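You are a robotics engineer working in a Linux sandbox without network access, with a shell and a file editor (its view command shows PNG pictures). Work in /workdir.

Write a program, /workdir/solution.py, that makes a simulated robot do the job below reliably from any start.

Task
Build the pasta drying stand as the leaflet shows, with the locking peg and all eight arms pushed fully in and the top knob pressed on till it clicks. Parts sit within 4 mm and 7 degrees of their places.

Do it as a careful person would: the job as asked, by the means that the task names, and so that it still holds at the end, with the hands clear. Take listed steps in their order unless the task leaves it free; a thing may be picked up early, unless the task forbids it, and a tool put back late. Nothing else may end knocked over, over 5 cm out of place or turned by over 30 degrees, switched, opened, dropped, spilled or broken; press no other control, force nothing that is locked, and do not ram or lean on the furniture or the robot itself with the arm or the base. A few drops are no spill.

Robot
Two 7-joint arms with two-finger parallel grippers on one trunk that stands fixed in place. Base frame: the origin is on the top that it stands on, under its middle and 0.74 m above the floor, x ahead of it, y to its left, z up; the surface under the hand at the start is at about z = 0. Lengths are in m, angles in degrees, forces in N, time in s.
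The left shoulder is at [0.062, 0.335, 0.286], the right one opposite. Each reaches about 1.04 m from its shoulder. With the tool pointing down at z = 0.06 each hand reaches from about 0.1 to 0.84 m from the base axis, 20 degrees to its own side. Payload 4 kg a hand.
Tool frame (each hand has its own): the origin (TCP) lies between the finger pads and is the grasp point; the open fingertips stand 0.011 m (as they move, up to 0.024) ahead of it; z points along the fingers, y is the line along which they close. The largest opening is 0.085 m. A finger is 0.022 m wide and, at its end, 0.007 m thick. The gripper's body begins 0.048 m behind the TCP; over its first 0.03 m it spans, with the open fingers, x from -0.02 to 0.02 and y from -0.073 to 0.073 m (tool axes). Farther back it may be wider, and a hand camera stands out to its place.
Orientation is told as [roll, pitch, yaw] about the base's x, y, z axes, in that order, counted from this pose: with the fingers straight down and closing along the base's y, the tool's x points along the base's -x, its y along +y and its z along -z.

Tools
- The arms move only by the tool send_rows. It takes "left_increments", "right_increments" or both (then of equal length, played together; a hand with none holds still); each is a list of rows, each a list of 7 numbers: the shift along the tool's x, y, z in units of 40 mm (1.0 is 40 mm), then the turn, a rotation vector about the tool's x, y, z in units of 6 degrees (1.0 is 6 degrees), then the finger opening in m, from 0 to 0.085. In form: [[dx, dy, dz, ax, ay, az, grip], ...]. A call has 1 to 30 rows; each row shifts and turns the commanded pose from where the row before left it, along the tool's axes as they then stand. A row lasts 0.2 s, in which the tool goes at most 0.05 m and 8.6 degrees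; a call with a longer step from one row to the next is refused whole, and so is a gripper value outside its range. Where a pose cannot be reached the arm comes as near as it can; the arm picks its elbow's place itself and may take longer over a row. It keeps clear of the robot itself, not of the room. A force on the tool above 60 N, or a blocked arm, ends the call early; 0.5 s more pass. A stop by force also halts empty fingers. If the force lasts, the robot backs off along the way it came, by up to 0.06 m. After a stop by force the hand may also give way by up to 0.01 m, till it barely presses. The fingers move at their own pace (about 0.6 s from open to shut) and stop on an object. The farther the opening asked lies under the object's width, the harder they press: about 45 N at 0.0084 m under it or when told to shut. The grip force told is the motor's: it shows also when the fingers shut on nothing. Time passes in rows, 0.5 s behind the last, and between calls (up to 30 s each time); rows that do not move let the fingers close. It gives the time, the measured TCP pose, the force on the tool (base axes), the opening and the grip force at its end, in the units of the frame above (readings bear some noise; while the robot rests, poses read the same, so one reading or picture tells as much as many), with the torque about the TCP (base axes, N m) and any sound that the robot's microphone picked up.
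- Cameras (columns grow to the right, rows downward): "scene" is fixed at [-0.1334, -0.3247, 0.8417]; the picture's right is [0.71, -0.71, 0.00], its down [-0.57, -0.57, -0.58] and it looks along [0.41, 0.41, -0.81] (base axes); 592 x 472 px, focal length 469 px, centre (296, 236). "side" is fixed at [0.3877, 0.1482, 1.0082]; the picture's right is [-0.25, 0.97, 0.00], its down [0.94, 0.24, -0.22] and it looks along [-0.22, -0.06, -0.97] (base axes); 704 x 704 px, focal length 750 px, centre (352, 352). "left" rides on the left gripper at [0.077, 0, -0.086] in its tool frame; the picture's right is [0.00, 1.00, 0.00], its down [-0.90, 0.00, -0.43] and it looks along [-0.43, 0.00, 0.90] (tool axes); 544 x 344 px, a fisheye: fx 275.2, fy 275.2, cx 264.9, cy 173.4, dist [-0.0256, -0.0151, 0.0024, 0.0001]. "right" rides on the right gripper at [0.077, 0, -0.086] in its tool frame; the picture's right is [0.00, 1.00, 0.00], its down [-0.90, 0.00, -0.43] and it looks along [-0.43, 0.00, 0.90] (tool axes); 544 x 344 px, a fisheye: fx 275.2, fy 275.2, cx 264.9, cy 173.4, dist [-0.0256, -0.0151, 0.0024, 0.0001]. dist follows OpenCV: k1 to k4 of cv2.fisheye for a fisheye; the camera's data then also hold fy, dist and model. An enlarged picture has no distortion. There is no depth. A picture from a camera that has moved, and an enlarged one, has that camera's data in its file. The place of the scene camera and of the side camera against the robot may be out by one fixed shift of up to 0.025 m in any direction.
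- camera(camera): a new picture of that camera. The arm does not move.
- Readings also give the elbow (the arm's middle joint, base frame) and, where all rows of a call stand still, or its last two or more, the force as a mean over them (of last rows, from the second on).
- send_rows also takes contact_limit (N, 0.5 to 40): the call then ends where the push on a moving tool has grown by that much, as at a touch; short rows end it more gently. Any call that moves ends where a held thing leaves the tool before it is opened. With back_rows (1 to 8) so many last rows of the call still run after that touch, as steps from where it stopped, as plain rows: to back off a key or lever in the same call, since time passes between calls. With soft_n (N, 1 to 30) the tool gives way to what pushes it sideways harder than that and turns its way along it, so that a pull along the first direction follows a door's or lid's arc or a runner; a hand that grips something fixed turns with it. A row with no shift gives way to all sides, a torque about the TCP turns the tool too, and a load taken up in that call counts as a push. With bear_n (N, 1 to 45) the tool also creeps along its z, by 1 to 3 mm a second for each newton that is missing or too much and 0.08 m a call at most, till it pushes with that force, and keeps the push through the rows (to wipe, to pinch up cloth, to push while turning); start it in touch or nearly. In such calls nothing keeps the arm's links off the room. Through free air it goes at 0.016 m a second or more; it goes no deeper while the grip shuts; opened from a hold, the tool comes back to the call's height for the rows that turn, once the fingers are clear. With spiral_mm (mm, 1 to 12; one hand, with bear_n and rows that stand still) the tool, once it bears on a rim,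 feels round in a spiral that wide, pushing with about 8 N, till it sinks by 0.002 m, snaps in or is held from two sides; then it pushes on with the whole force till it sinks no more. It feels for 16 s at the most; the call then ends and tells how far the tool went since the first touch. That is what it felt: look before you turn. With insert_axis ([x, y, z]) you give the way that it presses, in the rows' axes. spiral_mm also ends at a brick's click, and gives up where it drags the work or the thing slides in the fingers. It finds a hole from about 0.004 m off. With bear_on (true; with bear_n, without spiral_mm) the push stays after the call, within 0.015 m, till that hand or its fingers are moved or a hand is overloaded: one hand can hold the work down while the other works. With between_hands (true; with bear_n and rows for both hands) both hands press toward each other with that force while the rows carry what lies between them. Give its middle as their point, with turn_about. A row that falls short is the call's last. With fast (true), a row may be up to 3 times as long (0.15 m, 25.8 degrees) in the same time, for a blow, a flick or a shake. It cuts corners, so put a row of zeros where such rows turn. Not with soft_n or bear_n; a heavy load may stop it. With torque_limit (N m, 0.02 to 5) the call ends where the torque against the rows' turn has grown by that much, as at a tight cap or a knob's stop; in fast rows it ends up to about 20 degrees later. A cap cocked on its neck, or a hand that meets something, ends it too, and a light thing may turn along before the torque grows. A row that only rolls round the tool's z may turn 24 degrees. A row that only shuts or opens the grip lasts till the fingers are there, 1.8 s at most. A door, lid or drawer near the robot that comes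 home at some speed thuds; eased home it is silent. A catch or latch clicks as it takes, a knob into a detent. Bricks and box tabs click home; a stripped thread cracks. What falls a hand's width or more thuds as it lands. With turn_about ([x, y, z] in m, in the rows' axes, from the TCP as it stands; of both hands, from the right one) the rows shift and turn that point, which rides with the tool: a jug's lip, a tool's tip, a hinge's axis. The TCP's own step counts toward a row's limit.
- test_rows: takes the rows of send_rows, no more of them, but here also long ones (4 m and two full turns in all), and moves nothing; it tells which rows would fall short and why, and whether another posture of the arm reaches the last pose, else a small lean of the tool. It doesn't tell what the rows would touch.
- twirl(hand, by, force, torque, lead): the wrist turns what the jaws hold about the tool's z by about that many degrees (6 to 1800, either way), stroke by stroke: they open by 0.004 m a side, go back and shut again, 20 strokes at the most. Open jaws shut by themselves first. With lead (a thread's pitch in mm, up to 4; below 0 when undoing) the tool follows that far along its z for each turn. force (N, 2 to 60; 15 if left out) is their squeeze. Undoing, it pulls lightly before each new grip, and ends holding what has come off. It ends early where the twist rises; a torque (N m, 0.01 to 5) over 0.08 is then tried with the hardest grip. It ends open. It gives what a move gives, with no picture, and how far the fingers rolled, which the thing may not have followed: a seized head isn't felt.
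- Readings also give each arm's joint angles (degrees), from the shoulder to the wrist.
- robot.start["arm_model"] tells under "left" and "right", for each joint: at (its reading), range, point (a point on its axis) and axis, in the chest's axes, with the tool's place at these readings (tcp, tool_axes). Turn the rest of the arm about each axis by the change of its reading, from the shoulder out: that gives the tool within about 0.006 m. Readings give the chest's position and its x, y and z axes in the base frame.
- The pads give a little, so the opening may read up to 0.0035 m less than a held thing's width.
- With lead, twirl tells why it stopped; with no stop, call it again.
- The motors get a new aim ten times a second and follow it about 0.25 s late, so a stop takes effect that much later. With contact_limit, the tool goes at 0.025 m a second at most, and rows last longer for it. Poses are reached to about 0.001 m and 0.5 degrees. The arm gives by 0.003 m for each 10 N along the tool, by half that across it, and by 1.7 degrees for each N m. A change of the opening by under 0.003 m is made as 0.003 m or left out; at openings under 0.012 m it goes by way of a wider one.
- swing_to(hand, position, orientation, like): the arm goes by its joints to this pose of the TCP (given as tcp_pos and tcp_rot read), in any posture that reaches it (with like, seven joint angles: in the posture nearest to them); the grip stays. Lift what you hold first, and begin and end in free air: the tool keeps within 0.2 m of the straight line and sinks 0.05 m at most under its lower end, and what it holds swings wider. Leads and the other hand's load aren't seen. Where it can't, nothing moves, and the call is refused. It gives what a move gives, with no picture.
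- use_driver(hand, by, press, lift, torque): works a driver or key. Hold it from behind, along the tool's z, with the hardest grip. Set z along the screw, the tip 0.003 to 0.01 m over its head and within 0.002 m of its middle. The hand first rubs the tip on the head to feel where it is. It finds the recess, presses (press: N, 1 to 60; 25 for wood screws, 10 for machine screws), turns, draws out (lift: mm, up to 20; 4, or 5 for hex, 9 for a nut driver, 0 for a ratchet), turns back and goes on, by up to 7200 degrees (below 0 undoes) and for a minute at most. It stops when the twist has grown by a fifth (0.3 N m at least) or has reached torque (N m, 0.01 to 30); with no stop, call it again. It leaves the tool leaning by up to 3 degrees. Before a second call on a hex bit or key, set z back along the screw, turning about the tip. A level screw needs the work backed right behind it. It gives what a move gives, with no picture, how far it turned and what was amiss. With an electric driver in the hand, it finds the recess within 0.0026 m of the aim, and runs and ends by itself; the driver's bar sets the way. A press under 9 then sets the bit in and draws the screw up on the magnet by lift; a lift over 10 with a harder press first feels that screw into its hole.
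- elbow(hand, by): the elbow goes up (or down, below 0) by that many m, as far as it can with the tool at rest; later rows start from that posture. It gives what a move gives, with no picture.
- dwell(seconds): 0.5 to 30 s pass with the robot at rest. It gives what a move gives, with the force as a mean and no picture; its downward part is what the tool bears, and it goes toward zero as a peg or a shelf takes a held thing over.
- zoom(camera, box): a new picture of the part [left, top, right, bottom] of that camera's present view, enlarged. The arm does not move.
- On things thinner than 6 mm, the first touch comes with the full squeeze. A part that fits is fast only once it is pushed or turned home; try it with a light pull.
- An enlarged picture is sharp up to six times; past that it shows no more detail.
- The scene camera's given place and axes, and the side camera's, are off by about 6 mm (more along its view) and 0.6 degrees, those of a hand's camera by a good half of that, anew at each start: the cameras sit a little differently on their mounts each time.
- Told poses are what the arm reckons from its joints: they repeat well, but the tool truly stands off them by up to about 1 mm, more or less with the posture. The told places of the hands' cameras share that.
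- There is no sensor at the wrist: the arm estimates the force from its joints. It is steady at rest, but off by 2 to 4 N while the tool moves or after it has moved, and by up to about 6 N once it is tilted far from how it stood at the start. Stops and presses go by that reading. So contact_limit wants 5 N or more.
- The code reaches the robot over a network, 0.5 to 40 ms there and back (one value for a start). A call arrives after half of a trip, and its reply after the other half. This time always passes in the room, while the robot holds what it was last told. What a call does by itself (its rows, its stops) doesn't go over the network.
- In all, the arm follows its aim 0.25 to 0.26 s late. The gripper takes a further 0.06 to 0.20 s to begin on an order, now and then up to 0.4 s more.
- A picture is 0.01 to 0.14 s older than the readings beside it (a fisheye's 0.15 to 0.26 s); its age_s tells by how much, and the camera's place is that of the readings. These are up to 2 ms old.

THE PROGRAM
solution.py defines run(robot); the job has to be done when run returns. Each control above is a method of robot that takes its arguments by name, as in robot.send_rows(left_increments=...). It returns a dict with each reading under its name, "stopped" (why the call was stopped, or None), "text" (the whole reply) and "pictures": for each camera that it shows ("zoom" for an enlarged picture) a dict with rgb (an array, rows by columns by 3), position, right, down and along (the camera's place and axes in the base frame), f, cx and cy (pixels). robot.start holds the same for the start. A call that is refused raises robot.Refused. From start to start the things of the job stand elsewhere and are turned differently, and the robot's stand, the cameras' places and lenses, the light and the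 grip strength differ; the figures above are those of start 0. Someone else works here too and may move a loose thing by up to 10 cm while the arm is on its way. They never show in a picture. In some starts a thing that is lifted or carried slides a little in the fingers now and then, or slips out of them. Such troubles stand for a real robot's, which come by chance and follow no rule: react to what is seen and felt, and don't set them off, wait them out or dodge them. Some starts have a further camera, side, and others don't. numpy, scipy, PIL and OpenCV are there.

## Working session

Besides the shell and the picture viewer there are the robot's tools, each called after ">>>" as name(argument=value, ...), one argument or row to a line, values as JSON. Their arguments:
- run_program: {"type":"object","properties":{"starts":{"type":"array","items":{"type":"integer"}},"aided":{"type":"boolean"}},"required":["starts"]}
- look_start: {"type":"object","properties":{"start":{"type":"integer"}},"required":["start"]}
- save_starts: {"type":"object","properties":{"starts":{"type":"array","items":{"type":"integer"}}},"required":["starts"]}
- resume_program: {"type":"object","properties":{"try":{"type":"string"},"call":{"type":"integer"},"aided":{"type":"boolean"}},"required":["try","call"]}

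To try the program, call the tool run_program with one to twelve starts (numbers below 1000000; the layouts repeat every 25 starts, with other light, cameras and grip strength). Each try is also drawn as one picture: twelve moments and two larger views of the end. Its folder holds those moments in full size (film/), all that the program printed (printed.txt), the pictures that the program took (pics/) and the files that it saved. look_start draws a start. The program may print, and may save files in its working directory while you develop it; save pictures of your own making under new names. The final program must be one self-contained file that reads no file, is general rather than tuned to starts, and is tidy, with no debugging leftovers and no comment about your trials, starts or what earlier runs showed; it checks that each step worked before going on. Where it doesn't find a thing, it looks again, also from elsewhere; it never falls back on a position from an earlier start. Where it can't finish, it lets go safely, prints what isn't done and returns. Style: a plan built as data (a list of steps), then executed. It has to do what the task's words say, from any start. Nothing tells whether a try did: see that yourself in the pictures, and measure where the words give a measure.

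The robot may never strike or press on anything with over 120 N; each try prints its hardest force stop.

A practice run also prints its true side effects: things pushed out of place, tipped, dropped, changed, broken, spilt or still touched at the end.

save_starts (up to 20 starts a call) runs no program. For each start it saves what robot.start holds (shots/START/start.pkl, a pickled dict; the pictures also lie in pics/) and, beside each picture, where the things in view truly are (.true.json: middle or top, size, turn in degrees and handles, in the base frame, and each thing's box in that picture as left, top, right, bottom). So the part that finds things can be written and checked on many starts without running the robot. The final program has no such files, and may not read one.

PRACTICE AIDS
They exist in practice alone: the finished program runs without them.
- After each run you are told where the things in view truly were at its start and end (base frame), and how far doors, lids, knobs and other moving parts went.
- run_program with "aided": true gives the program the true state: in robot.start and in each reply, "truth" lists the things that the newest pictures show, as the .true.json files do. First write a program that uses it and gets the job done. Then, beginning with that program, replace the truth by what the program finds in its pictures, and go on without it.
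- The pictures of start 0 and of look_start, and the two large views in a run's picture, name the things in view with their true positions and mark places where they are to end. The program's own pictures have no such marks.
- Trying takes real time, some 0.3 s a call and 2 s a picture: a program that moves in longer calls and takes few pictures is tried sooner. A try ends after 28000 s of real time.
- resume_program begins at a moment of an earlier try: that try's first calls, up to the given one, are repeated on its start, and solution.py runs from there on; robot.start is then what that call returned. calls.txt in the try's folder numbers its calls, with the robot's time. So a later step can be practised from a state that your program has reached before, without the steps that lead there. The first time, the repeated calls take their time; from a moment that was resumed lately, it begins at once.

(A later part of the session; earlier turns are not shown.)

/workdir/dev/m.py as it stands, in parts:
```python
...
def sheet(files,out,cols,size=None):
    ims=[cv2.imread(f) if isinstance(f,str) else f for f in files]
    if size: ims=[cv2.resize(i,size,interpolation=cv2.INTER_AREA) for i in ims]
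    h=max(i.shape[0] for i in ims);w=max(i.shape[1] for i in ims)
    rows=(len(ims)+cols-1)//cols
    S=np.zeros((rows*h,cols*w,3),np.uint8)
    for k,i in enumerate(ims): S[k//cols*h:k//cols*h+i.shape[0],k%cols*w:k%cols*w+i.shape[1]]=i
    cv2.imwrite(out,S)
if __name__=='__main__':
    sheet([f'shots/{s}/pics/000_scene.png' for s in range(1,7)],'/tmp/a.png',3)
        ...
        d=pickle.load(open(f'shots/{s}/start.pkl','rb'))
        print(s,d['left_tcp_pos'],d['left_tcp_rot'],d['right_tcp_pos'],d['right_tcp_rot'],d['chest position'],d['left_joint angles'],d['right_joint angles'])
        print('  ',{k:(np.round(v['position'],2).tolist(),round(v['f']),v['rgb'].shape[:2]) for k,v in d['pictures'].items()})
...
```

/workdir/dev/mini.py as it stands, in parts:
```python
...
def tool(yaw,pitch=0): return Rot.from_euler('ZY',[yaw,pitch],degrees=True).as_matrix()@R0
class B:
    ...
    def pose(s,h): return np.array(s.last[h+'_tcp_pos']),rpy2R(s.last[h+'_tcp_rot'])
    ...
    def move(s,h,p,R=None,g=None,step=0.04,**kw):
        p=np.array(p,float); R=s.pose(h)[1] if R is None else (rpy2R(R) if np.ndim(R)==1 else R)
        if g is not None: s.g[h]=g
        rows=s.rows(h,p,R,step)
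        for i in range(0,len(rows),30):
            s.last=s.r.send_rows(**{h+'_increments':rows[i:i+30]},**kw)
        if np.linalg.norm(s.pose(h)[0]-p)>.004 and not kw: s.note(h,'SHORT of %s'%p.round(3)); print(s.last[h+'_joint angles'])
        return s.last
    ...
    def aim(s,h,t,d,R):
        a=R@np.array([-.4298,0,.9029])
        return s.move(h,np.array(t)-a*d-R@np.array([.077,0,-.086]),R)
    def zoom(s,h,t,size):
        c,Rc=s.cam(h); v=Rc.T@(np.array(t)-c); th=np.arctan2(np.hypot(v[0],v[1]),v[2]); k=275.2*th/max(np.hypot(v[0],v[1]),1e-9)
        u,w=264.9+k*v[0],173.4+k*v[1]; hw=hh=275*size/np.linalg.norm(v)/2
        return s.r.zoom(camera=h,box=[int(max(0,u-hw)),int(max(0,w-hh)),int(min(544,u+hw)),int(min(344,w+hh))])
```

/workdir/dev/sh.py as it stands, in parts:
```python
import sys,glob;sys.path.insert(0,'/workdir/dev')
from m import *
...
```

View /tmp/a.png

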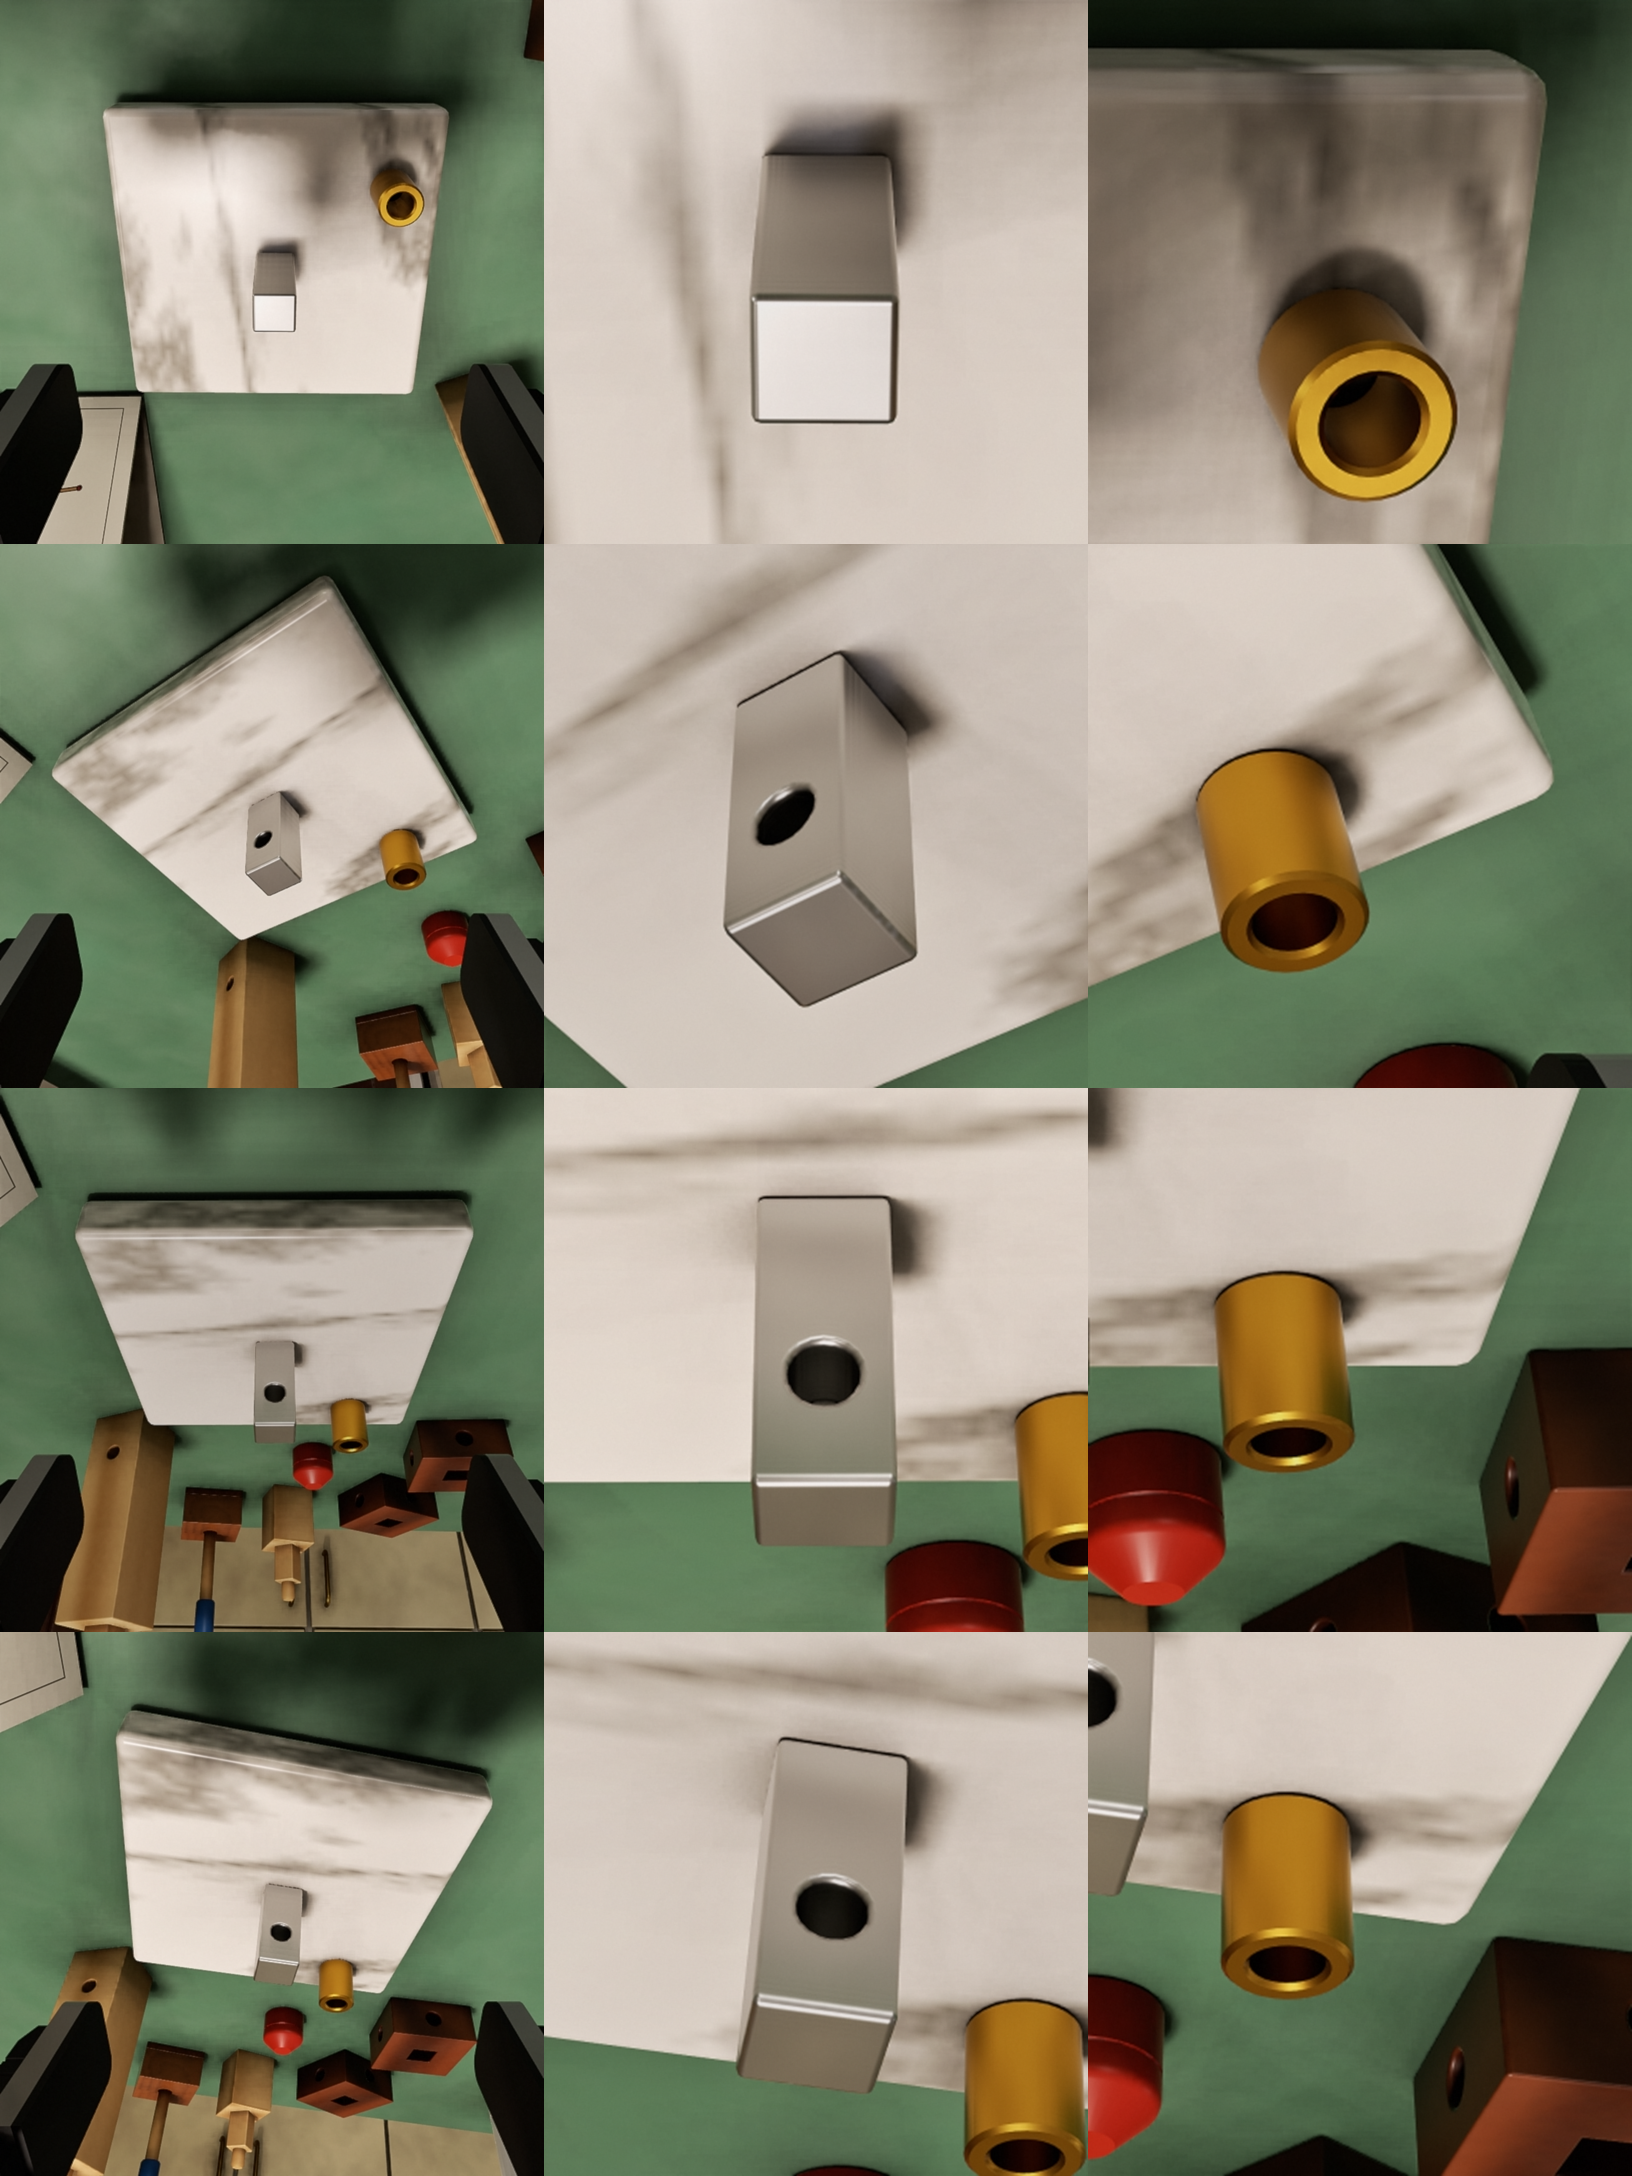

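```bash
cd /workdir; cat dev/mini.py > solution.py; cat >> solution.py <<'E'
def run(robot):
    b=B(robot)
    b.move('left',[0.40,0.2,0.33])
    b.move('left',[0.40,0.2,0.33],tool(90))
    things=[([0.441,0.228,0.087],.2),([0.33,0.343,0.043],.1),([0.247,0.333,0.014],.09),([0.318,0.259,0.014],.05),([0.394,0.36,0.062],.14),([0.355,0.104,0.03],.22)]
    for p,yaw,pitch in(([0.34,0.12,0.24],90,-25),([0.44,0.30,0.26],170,-5),([0.36,0.47,0.2],255,-25)):
        b.move('left',b.pose('left')[0]*[1,1,0]+[0,0,.3])
        b.move('left',np.array(p)*[1,1,0]+[0,0,.3],tool(yaw,pitch))
        b.move('left',p); print(b.last['left_joint angles'])
        robot.camera(camera='left')
        for t,s in things: b.zoom('left',t,s)
    h='right'
    b.move(h,[0.3,-0.25,0.2],tool(-60))
    for yaw,pitch in((-62,-15),(-152,0)):
        b.aim(h,[0.31,-0.32,0.02],0.22,tool(yaw,pitch));print(b.last['right_joint angles'])
        b.zoom(h,[0.31,-0.32,0.02],.17)
    def inc(v,n=1):
        R=b.pose(h)[1]
        b.last=robot.send_rows(right_increments=[[*map(float,R.T@np.array(v)/40),0,0,0,.085]]*n); print(v,n,b.last[h+'_tcp_pos'],b.last[h+'_tcp_rot'],b.last['time_s'])
    inc([0,0,0]);inc([0,0,0],5)
    for i in range(8): inc([.3,0,0])
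    for i in range(4): inc([-.6,0,0])
    for i in range(4): inc([0,1,0])
    for i in range(3): inc([0,0,2]);inc([0,0,-2])
    inc([0,0,0],5)
    t=robot.test_rows(right_increments=[[0,0,-1,0,0,0,.085]]);print(t['text'])
E
```

```text
(no output)
```

>>> run_program(
  starts=[1],
)

```text
start 1: the program ran to its end; ended at 43 s after 63 calls; force stops 0; side effects: none; picture: runs/006_start1/film.png
truly, at the start (base frame, m): marble base middle [0.355, 0.104, 0.034], turned -86.0 degrees; tall post middle [0.441, 0.228, 0.087], turned -63.0 degrees; locking peg middle [0.32, -0.336, 0.021], turned -152.0 degrees; square hub middle [0.223, 0.235, 0.014], turned -85.0 degrees; drying arm middle [0.198, -0.111, 0.021], turned -152.0 degrees; drying arm middle [0.213, -0.139, 0.021], turned -152.0 degrees; drying arm middle [0.228, -0.168, 0.021], turned -152.0 degrees; drying arm middle [0.243, -0.196, 0.021], turned -152.0 degrees; square hub middle [0.247, 0.333, 0.014], turned -118.0 degrees; drying arm middle [0.258, -0.224, 0.021], turned -152.0 degrees; drying arm middle [0.273, -0.252, 0.021], turned -152.0 degrees; drying arm middle [0.288, -0.281, 0.021], turned -152.0 degrees; drying arm middle [0.303, -0.309, 0.021], turned -152.0 degrees; short post middle [0.33, 0.343, 0.043], turned -105.0 degrees; noodle wand middle [0.394, 0.36, 0.062], turned -96.0 degrees; top knob middle [0.318, 0.259, 0.014], turned -80.0 degrees
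truly, at the end (base frame, m): marble base middle [0.355, 0.104, 0.034], turned -86.0 degrees; tall post middle [0.441, 0.228, 0.087], turned -63.0 degrees; locking peg middle [0.32, -0.336, 0.021], turned -152.0 degrees; square hub middle [0.223, 0.235, 0.014], turned -85.0 degrees; drying arm middle [0.198, -0.111, 0.021], turned -152.0 degrees; drying arm middle [0.213, -0.139, 0.021], turned -152.0 degrees; drying arm middle [0.228, -0.168, 0.021], turned -152.0 degrees; drying arm middle [0.243, -0.196, 0.021], turned -152.0 degrees; square hub middle [0.247, 0.333, 0.014], turned -118.0 degrees; drying arm middle [0.258, -0.224, 0.021], turned -152.0 degrees; drying arm middle [0.273, -0.252, 0.021], turned -152.0 degrees; drying arm middle [0.288, -0.281, 0.021], turned -152.0 degrees; drying arm middle [0.303, -0.309, 0.021], turned -152.0 degrees; short post middle [0.33, 0.343, 0.043], turned -105.0 degrees; noodle wand middle [0.394, 0.36, 0.062], turned -96.0 degrees; top knob middle [0.318, 0.259, 0.014], turned -80.0 degrees
[29.6, 26.9, -30.8, 94.8, 25.7, 85.8, 22.1]
[-2.1, 16.8, -9.0, 96.2, 3.0, 72.3, 2.8]
[-29.9, 25.1, 12.5, 102.0, -19.0, 76.4, -24.6]
[3.2, 13.1, -33.1, 140.1, 37.8, 37.1, 50.3]
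[-11.2, 12.2, -17.3, 132.7, 6.2, 35.5, 17.3]
[0, 0, 0] 1 [0.3261, -0.3117, 0.1333] [0.2, 0.3, -151.8] 24.4
[0, 0, 0] 5 [0.3261, -0.3117, 0.1333] [0.2, 0.3, -151.8] 25.9
[0.3, 0, 0] 1 [0.3261, -0.3117, 0.1333] [0.2, 0.3, -151.8] 26.6
[0.3, 0, 0] 1 [0.3261, -0.3117, 0.1333] [0.2, 0.3, -151.8] 27.4
[0.3, 0, 0] 1 [0.3273, -0.3117, 0.1334] [0.2, 0.3, -151.8] 28.1
[0.3, 0, 0] 1 [0.3273, -0.3117, 0.1333] [0.2, 0.3, -151.8] 28.8
[0.3, 0, 0] 1 [0.3273, -0.3117, 0.1334] [0.2, 0.3, -151.8] 29.6
[0.3, 0, 0] 1 [0.3282, -0.3115, 0.1331] [0.2, 0.3, -151.8] 30.3
[0.3, 0, 0] 1 [0.3281, -0.3115, 0.133] [0.2, 0.3, -151.8] 31.0
[0.3, 0, 0] 1 [0.3281, -0.3115, 0.133] [0.2, 0.3, -151.8] 31.7
[-0.6, 0, 0] 1 [0.3281, -0.3115, 0.133] [0.2, 0.3, -151.8] 32.5
[-0.6, 0, 0] 1 [0.327, -0.3116, 0.1332] [0.2, 0.3, -151.8] 33.2
[-0.6, 0, 0] 1 [0.3271, -0.3116, 0.1332] [0.2, 0.3, -151.8] 33.9
[-0.6, 0, 0] 1 [0.3261, -0.3116, 0.133] [0.2, 0.3, -151.8] 34.6
[0, 1, 0] 1 [0.3263, -0.3101, 0.1332] [0.2, 0.3, -151.7] 35.4
[0, 1, 0] 1 [0.3263, -0.3089, 0.1334] [0.2, 0.3, -151.7] 36.1
[0, 1, 0] 1 [0.326, -0.3078, 0.133] [0.2, 0.3, -151.8] 36.8
[0, 1, 0] 1 [0.3264, -0.3071, 0.1331] [0.2, 0.3, -151.8] 37.5
[0, 0, 2] 1 [0.3264, -0.307, 0.1352] [0.2, 0.3, -151.8] 38.2
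[0, 0, -2] 1 [0.3261, -0.3069, 0.133] [0.2, 0.2, -151.8] 39.0
[0, 0, 2] 1 [0.3263, -0.3071, 0.1351] [0.2, 0.3, -151.8] 39.7
[0, 0, -2] 1 [0.3263, -0.3066, 0.1327] [0.2, 0.2, -151.8] 40.4
[0, 0, 2] 1 [0.3263, -0.3069, 0.1349] [0.2, 0.3, -151.8] 41.1
[0, 0, -2] 1 [0.3259, -0.3068, 0.1325] [0.2, 0.2, -151.8] 41.9
[0, 0, 0] 5 [0.3261, -0.3068, 0.1328] [0.2, 0.3, -151.8] 43.4
every row is in reach
```

```bash
cd /workdir; python3 -c "
import sys;sys.path.insert(0,'dev')
from m import *
f=sorted(glob.glob('runs/006*/pics/*zoom.png'));print([x[-12:-9] for x in f])
sheet(f,'/tmp/a.png',6,(330,330))"
```

```text
['008', '009', '010', '011', '012', '013', '019', '020', '021', '022', '023', '024', '030', '031', '032', '033', '034', '035', '038', '041']
```

View /tmp/a.png

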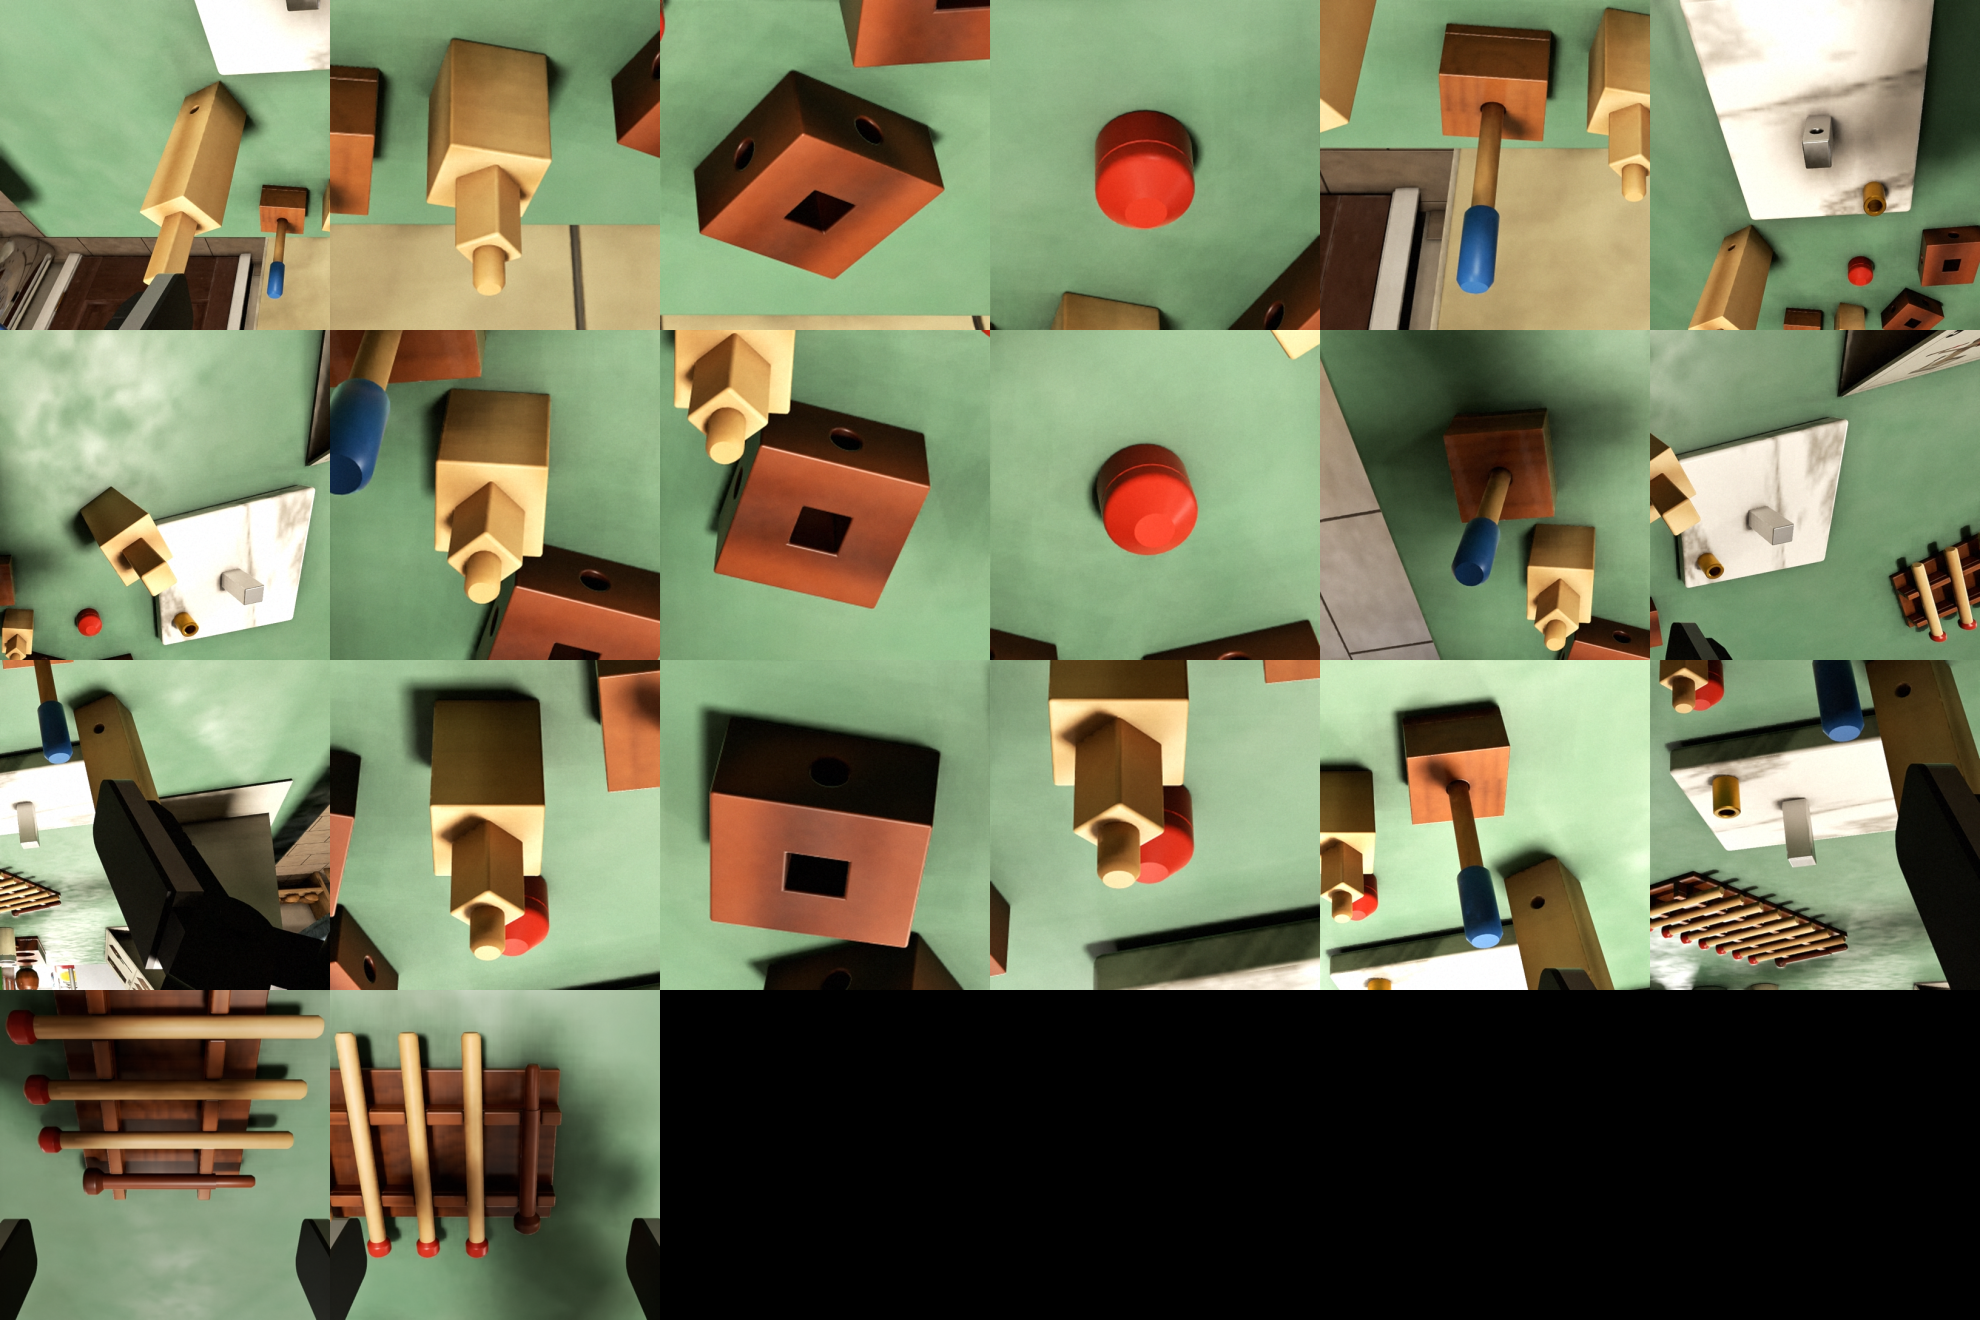

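```bash
cd /workdir; mkdir -p src; cat > src/a_geom.py <<'E'
"""Builds the pasta drying stand with two arms, guided by the hand cameras."""
import itertools
from dataclasses import dataclass, field

import cv2
import numpy as np
from scipy.spatial.transform import Rotation

MM = 0.001
HANDS = ("left", "right")


class Trouble(Exception):
    """A step did not go as it should."""


# ---------------------------------------------------------------- poses

def frame(position=(0, 0, 0), rotation=None):
    pose = np.eye(4)
    pose[:3, 3] = position
    if rotation is not None:
        pose[:3, :3] = rotation
    return pose


def shift(x=0.0, y=0.0, z=0.0):
    return frame((x, y, z))


def turn(axis, degrees):
    i, j = {"x": (1, 2), "y": (2, 0), "z": (0, 1)}[axis]
    cos, sin = np.cos(np.radians(degrees)), np.sin(np.radians(degrees))
    pose = np.eye(4)
    pose[i, i], pose[i, j], pose[j, i], pose[j, j] = cos, -sin, sin, cos
    return pose


def inverse(pose):
    return frame(-pose[:3, :3].T @ pose[:3, 3], pose[:3, :3].T)


def carry(pose, points):
    return np.asarray(points, float) @ pose[:3, :3].T + pose[:3, 3]


def from_twist(twist):
    return frame(twist[:3], cv2.Rodrigues(np.array(twist[3:], float))[0])


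def to_twist(pose):
    return np.r_[pose[:3, 3], Rotation.from_matrix(pose[:3, :3]).as_rotvec()]


def apart(a, b):
    """The distance (m) and the angle (degrees) between two poses."""
    twist = to_twist(inverse(a) @ b)
    return np.linalg.norm(twist[:3]), np.degrees(np.linalg.norm(twist[3:]))


def heading(pose):
    return np.degrees(np.arctan2(pose[1, 0], pose[0, 0]))


def wrap(degrees, period=360):
    return (degrees + period / 2) % period - period / 2


def unit(vectors):
    return vectors / np.maximum(np.linalg.norm(vectors, axis=-1, keepdims=True), 1e-12)


def standing(x, y, yaw=0.0, z=0.0):
    return shift(x, y, z) @ turn("z", yaw)


DOWN = turn("y", 180)


def pointing_down(position, yaw, pitch=0.0):
    """A tool pose; a positive pitch leans the wrist away from the camera's side."""
    return frame(position) @ turn("z", yaw) @ turn("y", pitch) @ DOWN
E
cat > src/b_shapes.py <<'E'


# ---------------------------------------------------------------- solids

class Block:
    """A box with rounded edges, standing on the origin of its pose. Sizes in mm."""

    def __init__(self, size, pose=np.eye(4), bevel=0.6):
        self.half, self.bevel = np.array(size) * MM / 2, bevel * MM
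        self.pose = pose @ shift(z=self.half[2])
        points, along, first, second = [], [], [], []
        for axis, a, b in itertools.product(range(3), (-1, 1), (-1, 1)):
            n1, n2 = a * np.eye(3)[(axis + 1) % 3], b * np.eye(3)[(axis + 2) % 3]
            count = int(np.clip(self.half[axis] / 0.002, 5, 20))
            for t in np.linspace(-0.85, 0.85, count):
                points.append((n1 + n2) * (self.half - self.bevel) + np.eye(3)[axis] * t * self.half)
                along.append(np.eye(3)[axis])
                first.append(n1)
                second.append(n2)
        self.samples = [np.array(values) for values in (points, along, first, second)]
        self.faces = np.r_[np.eye(3), -np.eye(3)], np.r_[self.half, self.half]

    def edges(self, eye):
        points, along, first, second = self.samples
        sight = unit(eye - points)
        one, two = (first * sight).sum(1) > 0.02, (second * sight).sum(1) > 0.02
        outward = unit(np.cross(along, sight))
        outward *= np.sign((outward * (first + second)).sum(1))[:, None]
        outward[one & two] = unit(first + second)[one & two]
        return points + self.bevel * outward, along, one | two


class Turned:
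    """A convex solid of revolution about the z of its pose, from (radius, height) pairs in mm."""

    def __init__(self, profile, pose=np.eye(4)):
        self.pose, self.profile = pose, np.array(profile, float) * MM
        step = np.diff(self.profile, axis=0)
        self.slopes = np.r_[[[0, -1]], unit(np.c_[step[:, 1], -step[:, 0]]), [[0, 1]]]
        angles = np.linspace(0, 2 * np.pi, 20, endpoint=False)
        self.spokes = np.c_[np.cos(angles), np.sin(angles), 0 * angles]
        normals, offsets = [[0, 0, -1], [0, 0, 1]], [-self.profile[0, 1], self.profile[-1, 1]]
        for slope, corner in zip(self.slopes[1:-1], self.profile):
            normals += list(self.spokes[::2] * slope[0] + [0, 0, slope[1]])
            offsets += [slope @ corner - 0.04 * corner[0]] * 10
        self.faces = np.array(normals, float), np.array(offsets)

    def edges(self, eye):
        points, along, seen = [], [], []
        for k, (radius, height) in enumerate(self.profile):
            ring = self.spokes * radius + [0, 0, height]
            facing = [((self.spokes * s[0] + [0, 0, s[1]]) * (eye - ring)).sum(1) > 0
                      for s in self.slopes[k:k + 2]]
            flat_end = k in (0, len(self.profile) - 1)
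            points.append(ring)
            along.append(np.cross([0, 0, 1], self.spokes))
            seen.append(facing[0] | facing[1] if flat_end else facing[0] ^ facing[1])
        for slope, low, high in zip(self.slopes[1:-1], self.profile, self.profile[1:]):
            if high[1] - low[1] < 0.004:
                continue
            count = int(np.clip((high[1] - low[1]) / 0.003, 3, 24))
            radius, height = np.linspace(low, high, count + 2)[1:-1].T
            cos = (low[0] - slope[1] * (eye[2] - low[1]) / slope[0]) / max(np.hypot(*eye[:2]), 1e-6)
            for side in (-1, 1):
                angle = np.arctan2(eye[1], eye[0]) + side * np.arccos(np.clip(cos, -1, 1))
                spoke = np.array([np.cos(angle), np.sin(angle), 0])
                points.append(np.outer(radius, spoke) + np.outer(height, [0, 0, 1]))
                along.append(np.tile(spoke * -slope[1] + [0, 0, slope[0]], (count, 1)))
                seen.append(np.full(count, abs(cos) < 1))
        return np.concatenate(points), np.concatenate(along), np.concatenate(seen)


class Mouth:
    """The rim of a round or square hole that opens toward the z of its pose. Width in mm."""

    faces = None

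    def __init__(self, width, pose, square=False):
        self.pose = pose
        angles = np.repeat(np.arange(4) * np.pi / 2, 5) if square else np.arange(16) * np.pi / 8
        spokes = np.c_[np.cos(angles), np.sin(angles), 0 * angles]
        self.along = np.cross([0, 0, 1], spokes)
        aside = np.tile(np.linspace(-0.75, 0.75, 5), 4)[:, None] if square else 0
        self.points = (spokes + aside * self.along) * width * MM / 2

    def edges(self, eye):
        return self.points, self.along, unit(eye - self.points)[:, 2] > 0.25


def hidden(points, eye, solids):
    """Which points cannot be seen from the eye for these (solid, pose) pairs."""
    covered = np.zeros(len(points), bool)
    for solid, pose in solids:
        if solid.faces is None:
            continue
        normals, offsets = solid.faces
        back = inverse(pose)
        start = carry(back, points) @ normals.T - (offsets - 0.0004)
        rate = normals @ carry(back, eye) - (offsets - 0.0004) - start
        crossing = -start / np.where(np.abs(rate) < 1e-12, 1e-12, rate)
        enter = np.where(rate < 0, crossing, 0).max(1)
        leave = np.where(rate >= 0, crossing, 1).min(1)
        covered |= np.maximum(enter, 0) < np.minimum(leave, 1)
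    return covered
E
cat > dev/fit0.py <<'E'
import sys,json,glob; sys.path.insert(0,'/workdir/dev')
exec(open('/workdir/src/a_geom.py').read()); exec(open('/workdir/src/b_shapes.py').read())
from m import sheet
from scipy.ndimage import gaussian_filter1d
def load(f):
    d=json.load(open(f[:-4]+'.json')); d['rgb']=cv2.imread(f)[:,:,::-1].copy(); return d
def sideways(yaw,dist,z): return turn('z',yaw)@shift(dist*MM,0,z*MM)@turn('y',90)
def up(z): return shift(z=z*MM)
D=dict(slab=20,sp=17,sph=68,holez=50,hole=9,cx=-52,cy=-52,cr=10,ch=44,ci=12,
  tw=38,th=130,ten=17,tH=173,thz=30,thd=10,
  sw=34,sh=44,st=17,sh2=72,pr=5,sH=86,
  hw=58,hh=28,hs=18,hd=12,hz=14,
  kr=14.5,kh=20,kt=6.5,kH=28,
  wr=4.5,wh=72,wR=7.5,wH=112,wt=4.5,wc=109,bw=50,bh=26,
  ar=5.5,aR=7.5,a1=128,a2=131,a3=138,aL=141,at=4.5,ac=4.2,acl=1.5,
  p0=4,p1=5,pR=8.5,ps=22,pa=91,pb=94,pc=101,pL=104,pt=5.5)
def shapes(d):
    g=type('g',(),d)
    cup=shift(g.cx*MM,g.cy*MM)
    return dict(
     base=[Block((150,150,g.slab),bevel=3),Block((g.sp,g.sp,g.sph-g.slab),up(g.slab),0.8),Turned([(g.cr,g.slab),(g.cr,g.ch-1),(g.cr-1,g.ch)],cup),Mouth(g.ci,cup@up(g.ch)),
           Mouth(g.hole,sideways(0,g.sp/2,g.holez)),Mouth(g.hole,sideways(180,g.sp/2,g.holez))],
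     tall=[Block((g.tw,g.tw,g.th)),Block((g.ten,g.ten,g.tH-g.th),up(g.th)),Mouth(g.thd,sideways(0,g.tw/2,g.thz)),Mouth(g.thd,sideways(180,g.tw/2,g.thz))],
     short=[Block((g.sw,g.sw,g.sh)),Block((g.st,g.st,g.sh2-g.sh),up(g.sh)@turn('z',45)),Turned([(g.pr,g.sh2),(g.pr,g.sH-1.2),(g.pr-1.2,g.sH)])],
     hub=[Block((g.hw,g.hw,g.hh)),Mouth(g.hs,up(g.hh),True)]+[Mouth(g.hd,sideways(a,g.hw/2,g.hz)) for a in(0,90,180,270)],
     knob=[Turned([(g.kr,0),(g.kr,g.kh),(g.kt,g.kH)])],
     wand=[Turned([(g.wr,0),(g.wr,g.wh)]),Turned([(g.wR,g.wh),(g.wR,g.wc),(g.wt,g.wH)])],
     block=[Block((g.bw,g.bw,g.bh))],
     arm=[Turned([(g.ac,0),(g.ar,g.acl),(g.ar,g.a1)]),Turned([(g.ar,g.a1),(g.aR,g.a2),(g.aR,g.a3),(g.at,g.aL)])],
     peg=[Turned([(g.p0-1,0),(g.p0,1),(g.p0,g.ps)]),Turned([(g.p1,g.ps),(g.p1,g.pa)]),Turned([(g.p1,g.pa),(g.pR,g.pb),(g.pR,g.pc),(g.pt,g.pL)])])
lying=lambda x,y,z,yaw,L: standing(x,y,yaw,z)@shift(-L/2)@turn('y',90)
bodies=dict(base=('base',standing(.355,.104,-86)),tall=('tall',standing(.441,.228,-63)),short=('short',standing(.33,.343,-105)),hub=('hub',standing(.247,.333,-118)),hub2=('hub',standing(.223,.235,-85)),
  knob=('knob',standing(.318,.259)),wand=('wand',standing(.394,.36,0,.006)),block=('block',standing(.394,.36,-96)),
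  arm=('arm',lying(.303,-.309,.0207,-152,.141)),arm2=('arm',lying(.288,-.281,.0207,-152,.141)),peg=('peg',lying(.32,-.336,.0207,-152,.104)))
views=[]
for f in sorted(glob.glob('/workdir/runs/005*/pics/*zoom.png')): views.append(('right',load(f)))
for f in sorted(glob.glob('/workdir/runs/006*/pics/*zoom.png')): views.append(('right' if int(f[-12:-9])>36 else 'left',load(f)))
for h,v in views:
    v['T']=frame(v['position'],Rotation.from_matrix(np.c_[v['right'],v['down'],v['along']]).as_matrix())
    lg=np.log(cv2.GaussianBlur(v['rgb'].astype(np.float32),(0,0),.8)+15)
    v['feat']=np.dstack([lg[...,0]-lg[...,1],lg[...,2]-lg[...,1],.5*lg.mean(2)])
names=list(D); bn=list(bodies); stations=sorted({tuple(v['position']) for h,v in views})
x=np.r_[[D[k] for k in names],np.zeros(6*len(bn)+12+6*len(stations))].astype(float)
sig=[.3 if k in('sph','tH','sH','hh','kH','aL','pL','wH','tw','sw','hw','kr','wR','aR','pR') else 4 for k in names]
for b in bn: sig+= [.5,.5,.5,.1,.1,.1] if bodies[b][0] in('arm','peg') else [.7,.7,.02,.001,.001,1]
sig+=[3,3,3,.5,.5,.5]*2+[.4,.4,.4,.06,.06,.06]*len(stations); sig=np.array(sig); x0=x.copy()
tw=lambda v: from_twist(np.r_[v[:3]*MM,np.radians(v[3:])])
def project(x,masks=None,cache={}):
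    key=tuple(x[:len(names)])
    if key not in cache: cache.clear(); cache[key]=shapes(dict(zip(names,x)))
    S=cache[key]; o=len(names); out=[]
    solids=[(s,bodies[b][1]@tw(x[o+6*i:o+6*i+6])@s.pose) for i,b in enumerate(bn) for s in S[bodies[b][0]]]; o+=6*len(bn)
    for vi,(h,v) in enumerate(views):
        k=o+6*HANDS.index(h); j=o+12+6*stations.index(tuple(v['position'])); C=v['T']@tw(x[k:k+6])@tw(x[j:j+6]); P=[];T=[];V=[]
        for s,p in solids:
            a,t,seen=s.edges(carry(inverse(p),C[:3,3])); P.append(carry(p,a));T.append(t@p[:3,:3].T);V.append(seen)
        P,T,V=map(np.concatenate,(P,T,V)); pr=lambda P:(lambda c:c[:,:2]/c[:,2:]*v['f']+[v['cx'],v['cy']])(carry(inverse(C),P))
        uv=pr(P)
        if masks is None:
            V&=(uv>10).all(1)&(uv<534).all(1)&(carry(inverse(C),P)[:,2]>.02); V[V]=~hidden(P[V],C[:3,3],solids); t=unit(pr(P+T*1e-4)-uv)[V]; out.append((V,uv[V],np.c_[-t[:,1],t[:,0]],v['f']/carry(inverse(C),P)[V,2]*MM))
        else: out.append(uv[masks[vi]])
    return out
def cand(v,uv,n,L):
    s=np.arange(-L-1,L+2); t=np.c_[n[:,1],-n[:,0]]; pr=0
    for a in(-2,0,2):
        q=(uv[:,None]+n[:,None]*s[:,None]+a*t[:,None]-.5).astype(np.float32); pr=pr+cv2.remap(v['feat'],q[...,0],q[...,1],cv2.INTER_LINEAR,borderMode=cv2.BORDER_REPLICATE)/3
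    g=np.linalg.norm(pr[:,2:]-pr[:,:-2],axis=2)/2; return s[1:-1],g
if __name__=='__main__':
  import pickle,os
  if os.path.exists('/tmp/x.npy') and len(sys.argv)>1: x=np.load('/tmp/x.npy'); sched=[.6,.4,.3]
  else: sched=[4,3,2,1.5,1,.7,.5]
  for sg in sched:
    base=project(x); masks=[b[0] for b in base]; nn=np.concatenate([b[2] for b in base]); u0=np.concatenate([b[1] for b in base]); sc=np.concatenate([b[3] for b in base])
    G=np.concatenate([cand(v,b[1],b[2],50)[1] for (h,v),b in zip(views,base) if len(b[1])]); s=np.arange(-50,51.)
    pk=(G>=np.roll(G,1,1))&(G>np.roll(G,-1,1)); sub=s+np.clip((np.roll(G,-1,1)-np.roll(G,1,1))/(2*np.maximum(2*G-np.roll(G,1,1)-np.roll(G,-1,1),1e-9)),-.5,.5); W=pk*G**2/(G**2+.04**2)
    J=np.zeros((len(u0),len(x)))
    for i in range(len(x)):
        y=x.copy();y[i]+=.01
        try: J[:,i]=((np.concatenate(project(y,masks))-u0)*nn).sum(1)/.01
        except Exception: y[i]-=.02; J[:,i]=-((np.concatenate(project(y,masks))-u0)*nn).sum(1)/.01
    dx=np.zeros(len(x)); sp=np.maximum(sg*sc,1)
    for it in range(30):
        r=sub-(J@dx)[:,None]; w=W*np.exp(-.5*(r/sp[:,None])**2); tot=w.sum(1); tgt=(w*sub).sum(1)/(tot+1e-9); wt=tot/(tot+.1)/sp**2
        dx=np.linalg.solve(J.T@(J*wt[:,None])+np.diag(1/sig**2),J.T@(wt*tgt)+(x0-x)/sig**2)
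    x+=dx; print(sg,np.mean(tot>.3))
  np.save('/tmp/x.npy',x)
  print({k:round(float(v),1) for k,v in zip(names,x)}); o=len(names); np.set_printoptions(precision=2,suppress=True)
  for i,b in enumerate(bn+['L','R']+stations): print(b,x[o+6*i:o+6*i+6])
  ims=[]
  for (h,v),b in zip(views,project(x)):
    im=v['rgb'][:,:,::-1].copy()
    for u in b[1]: cv2.circle(im,tuple(((u-.5)*16).astype(int).tolist()),20,(255,255,0),-1,cv2.LINE_AA,4)
    ims.append(im)
  sheet([ims[i] for i in(4,5,6,12,13,14,15,16,20,28,30,31)],'/tmp/a.png',4)
E
time python3 dev/fit0.py
```

```text
Traceback (most recent call last):
  File "/workdir/dev/fit0.py", line 79, in <module>
    try: J[:,i]=((np.concatenate(project(y,masks))-u0)*nn).sum(1)/.01
                                 ~~~~~~~^^^^^^^^^
  File "/workdir/dev/fit0.py", line 61, in project
    else: out.append(uv[masks[vi]])
                     ~~^^^^^^^^^^^
IndexError: boolean index did not match indexed array along axis 0; size of axis is 2344 but size of corresponding boolean axis is 2348

During handling of the above exception, another exception occurred:

Traceback (most recent call last):
  File "/workdir/dev/fit0.py", line 80, in <module>
    except Exception: y[i]-=.02; J[:,i]=-((np.concatenate(project(y,masks))-u0)*nn).sum(1)/.01
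                                                          ~~~~~~~^^^^^^^^^
  File "/workdir/dev/fit0.py", line 61, in project
    else: out.append(uv[masks[vi]])
                     ~~^^^^^^^^^^^
IndexError: boolean index did not match indexed array along axis 0; size of axis is 2344 but size of corresponding boolean axis is 2348

real	0m3.314s
user	0m3.201s
sys	0m0.218s
```

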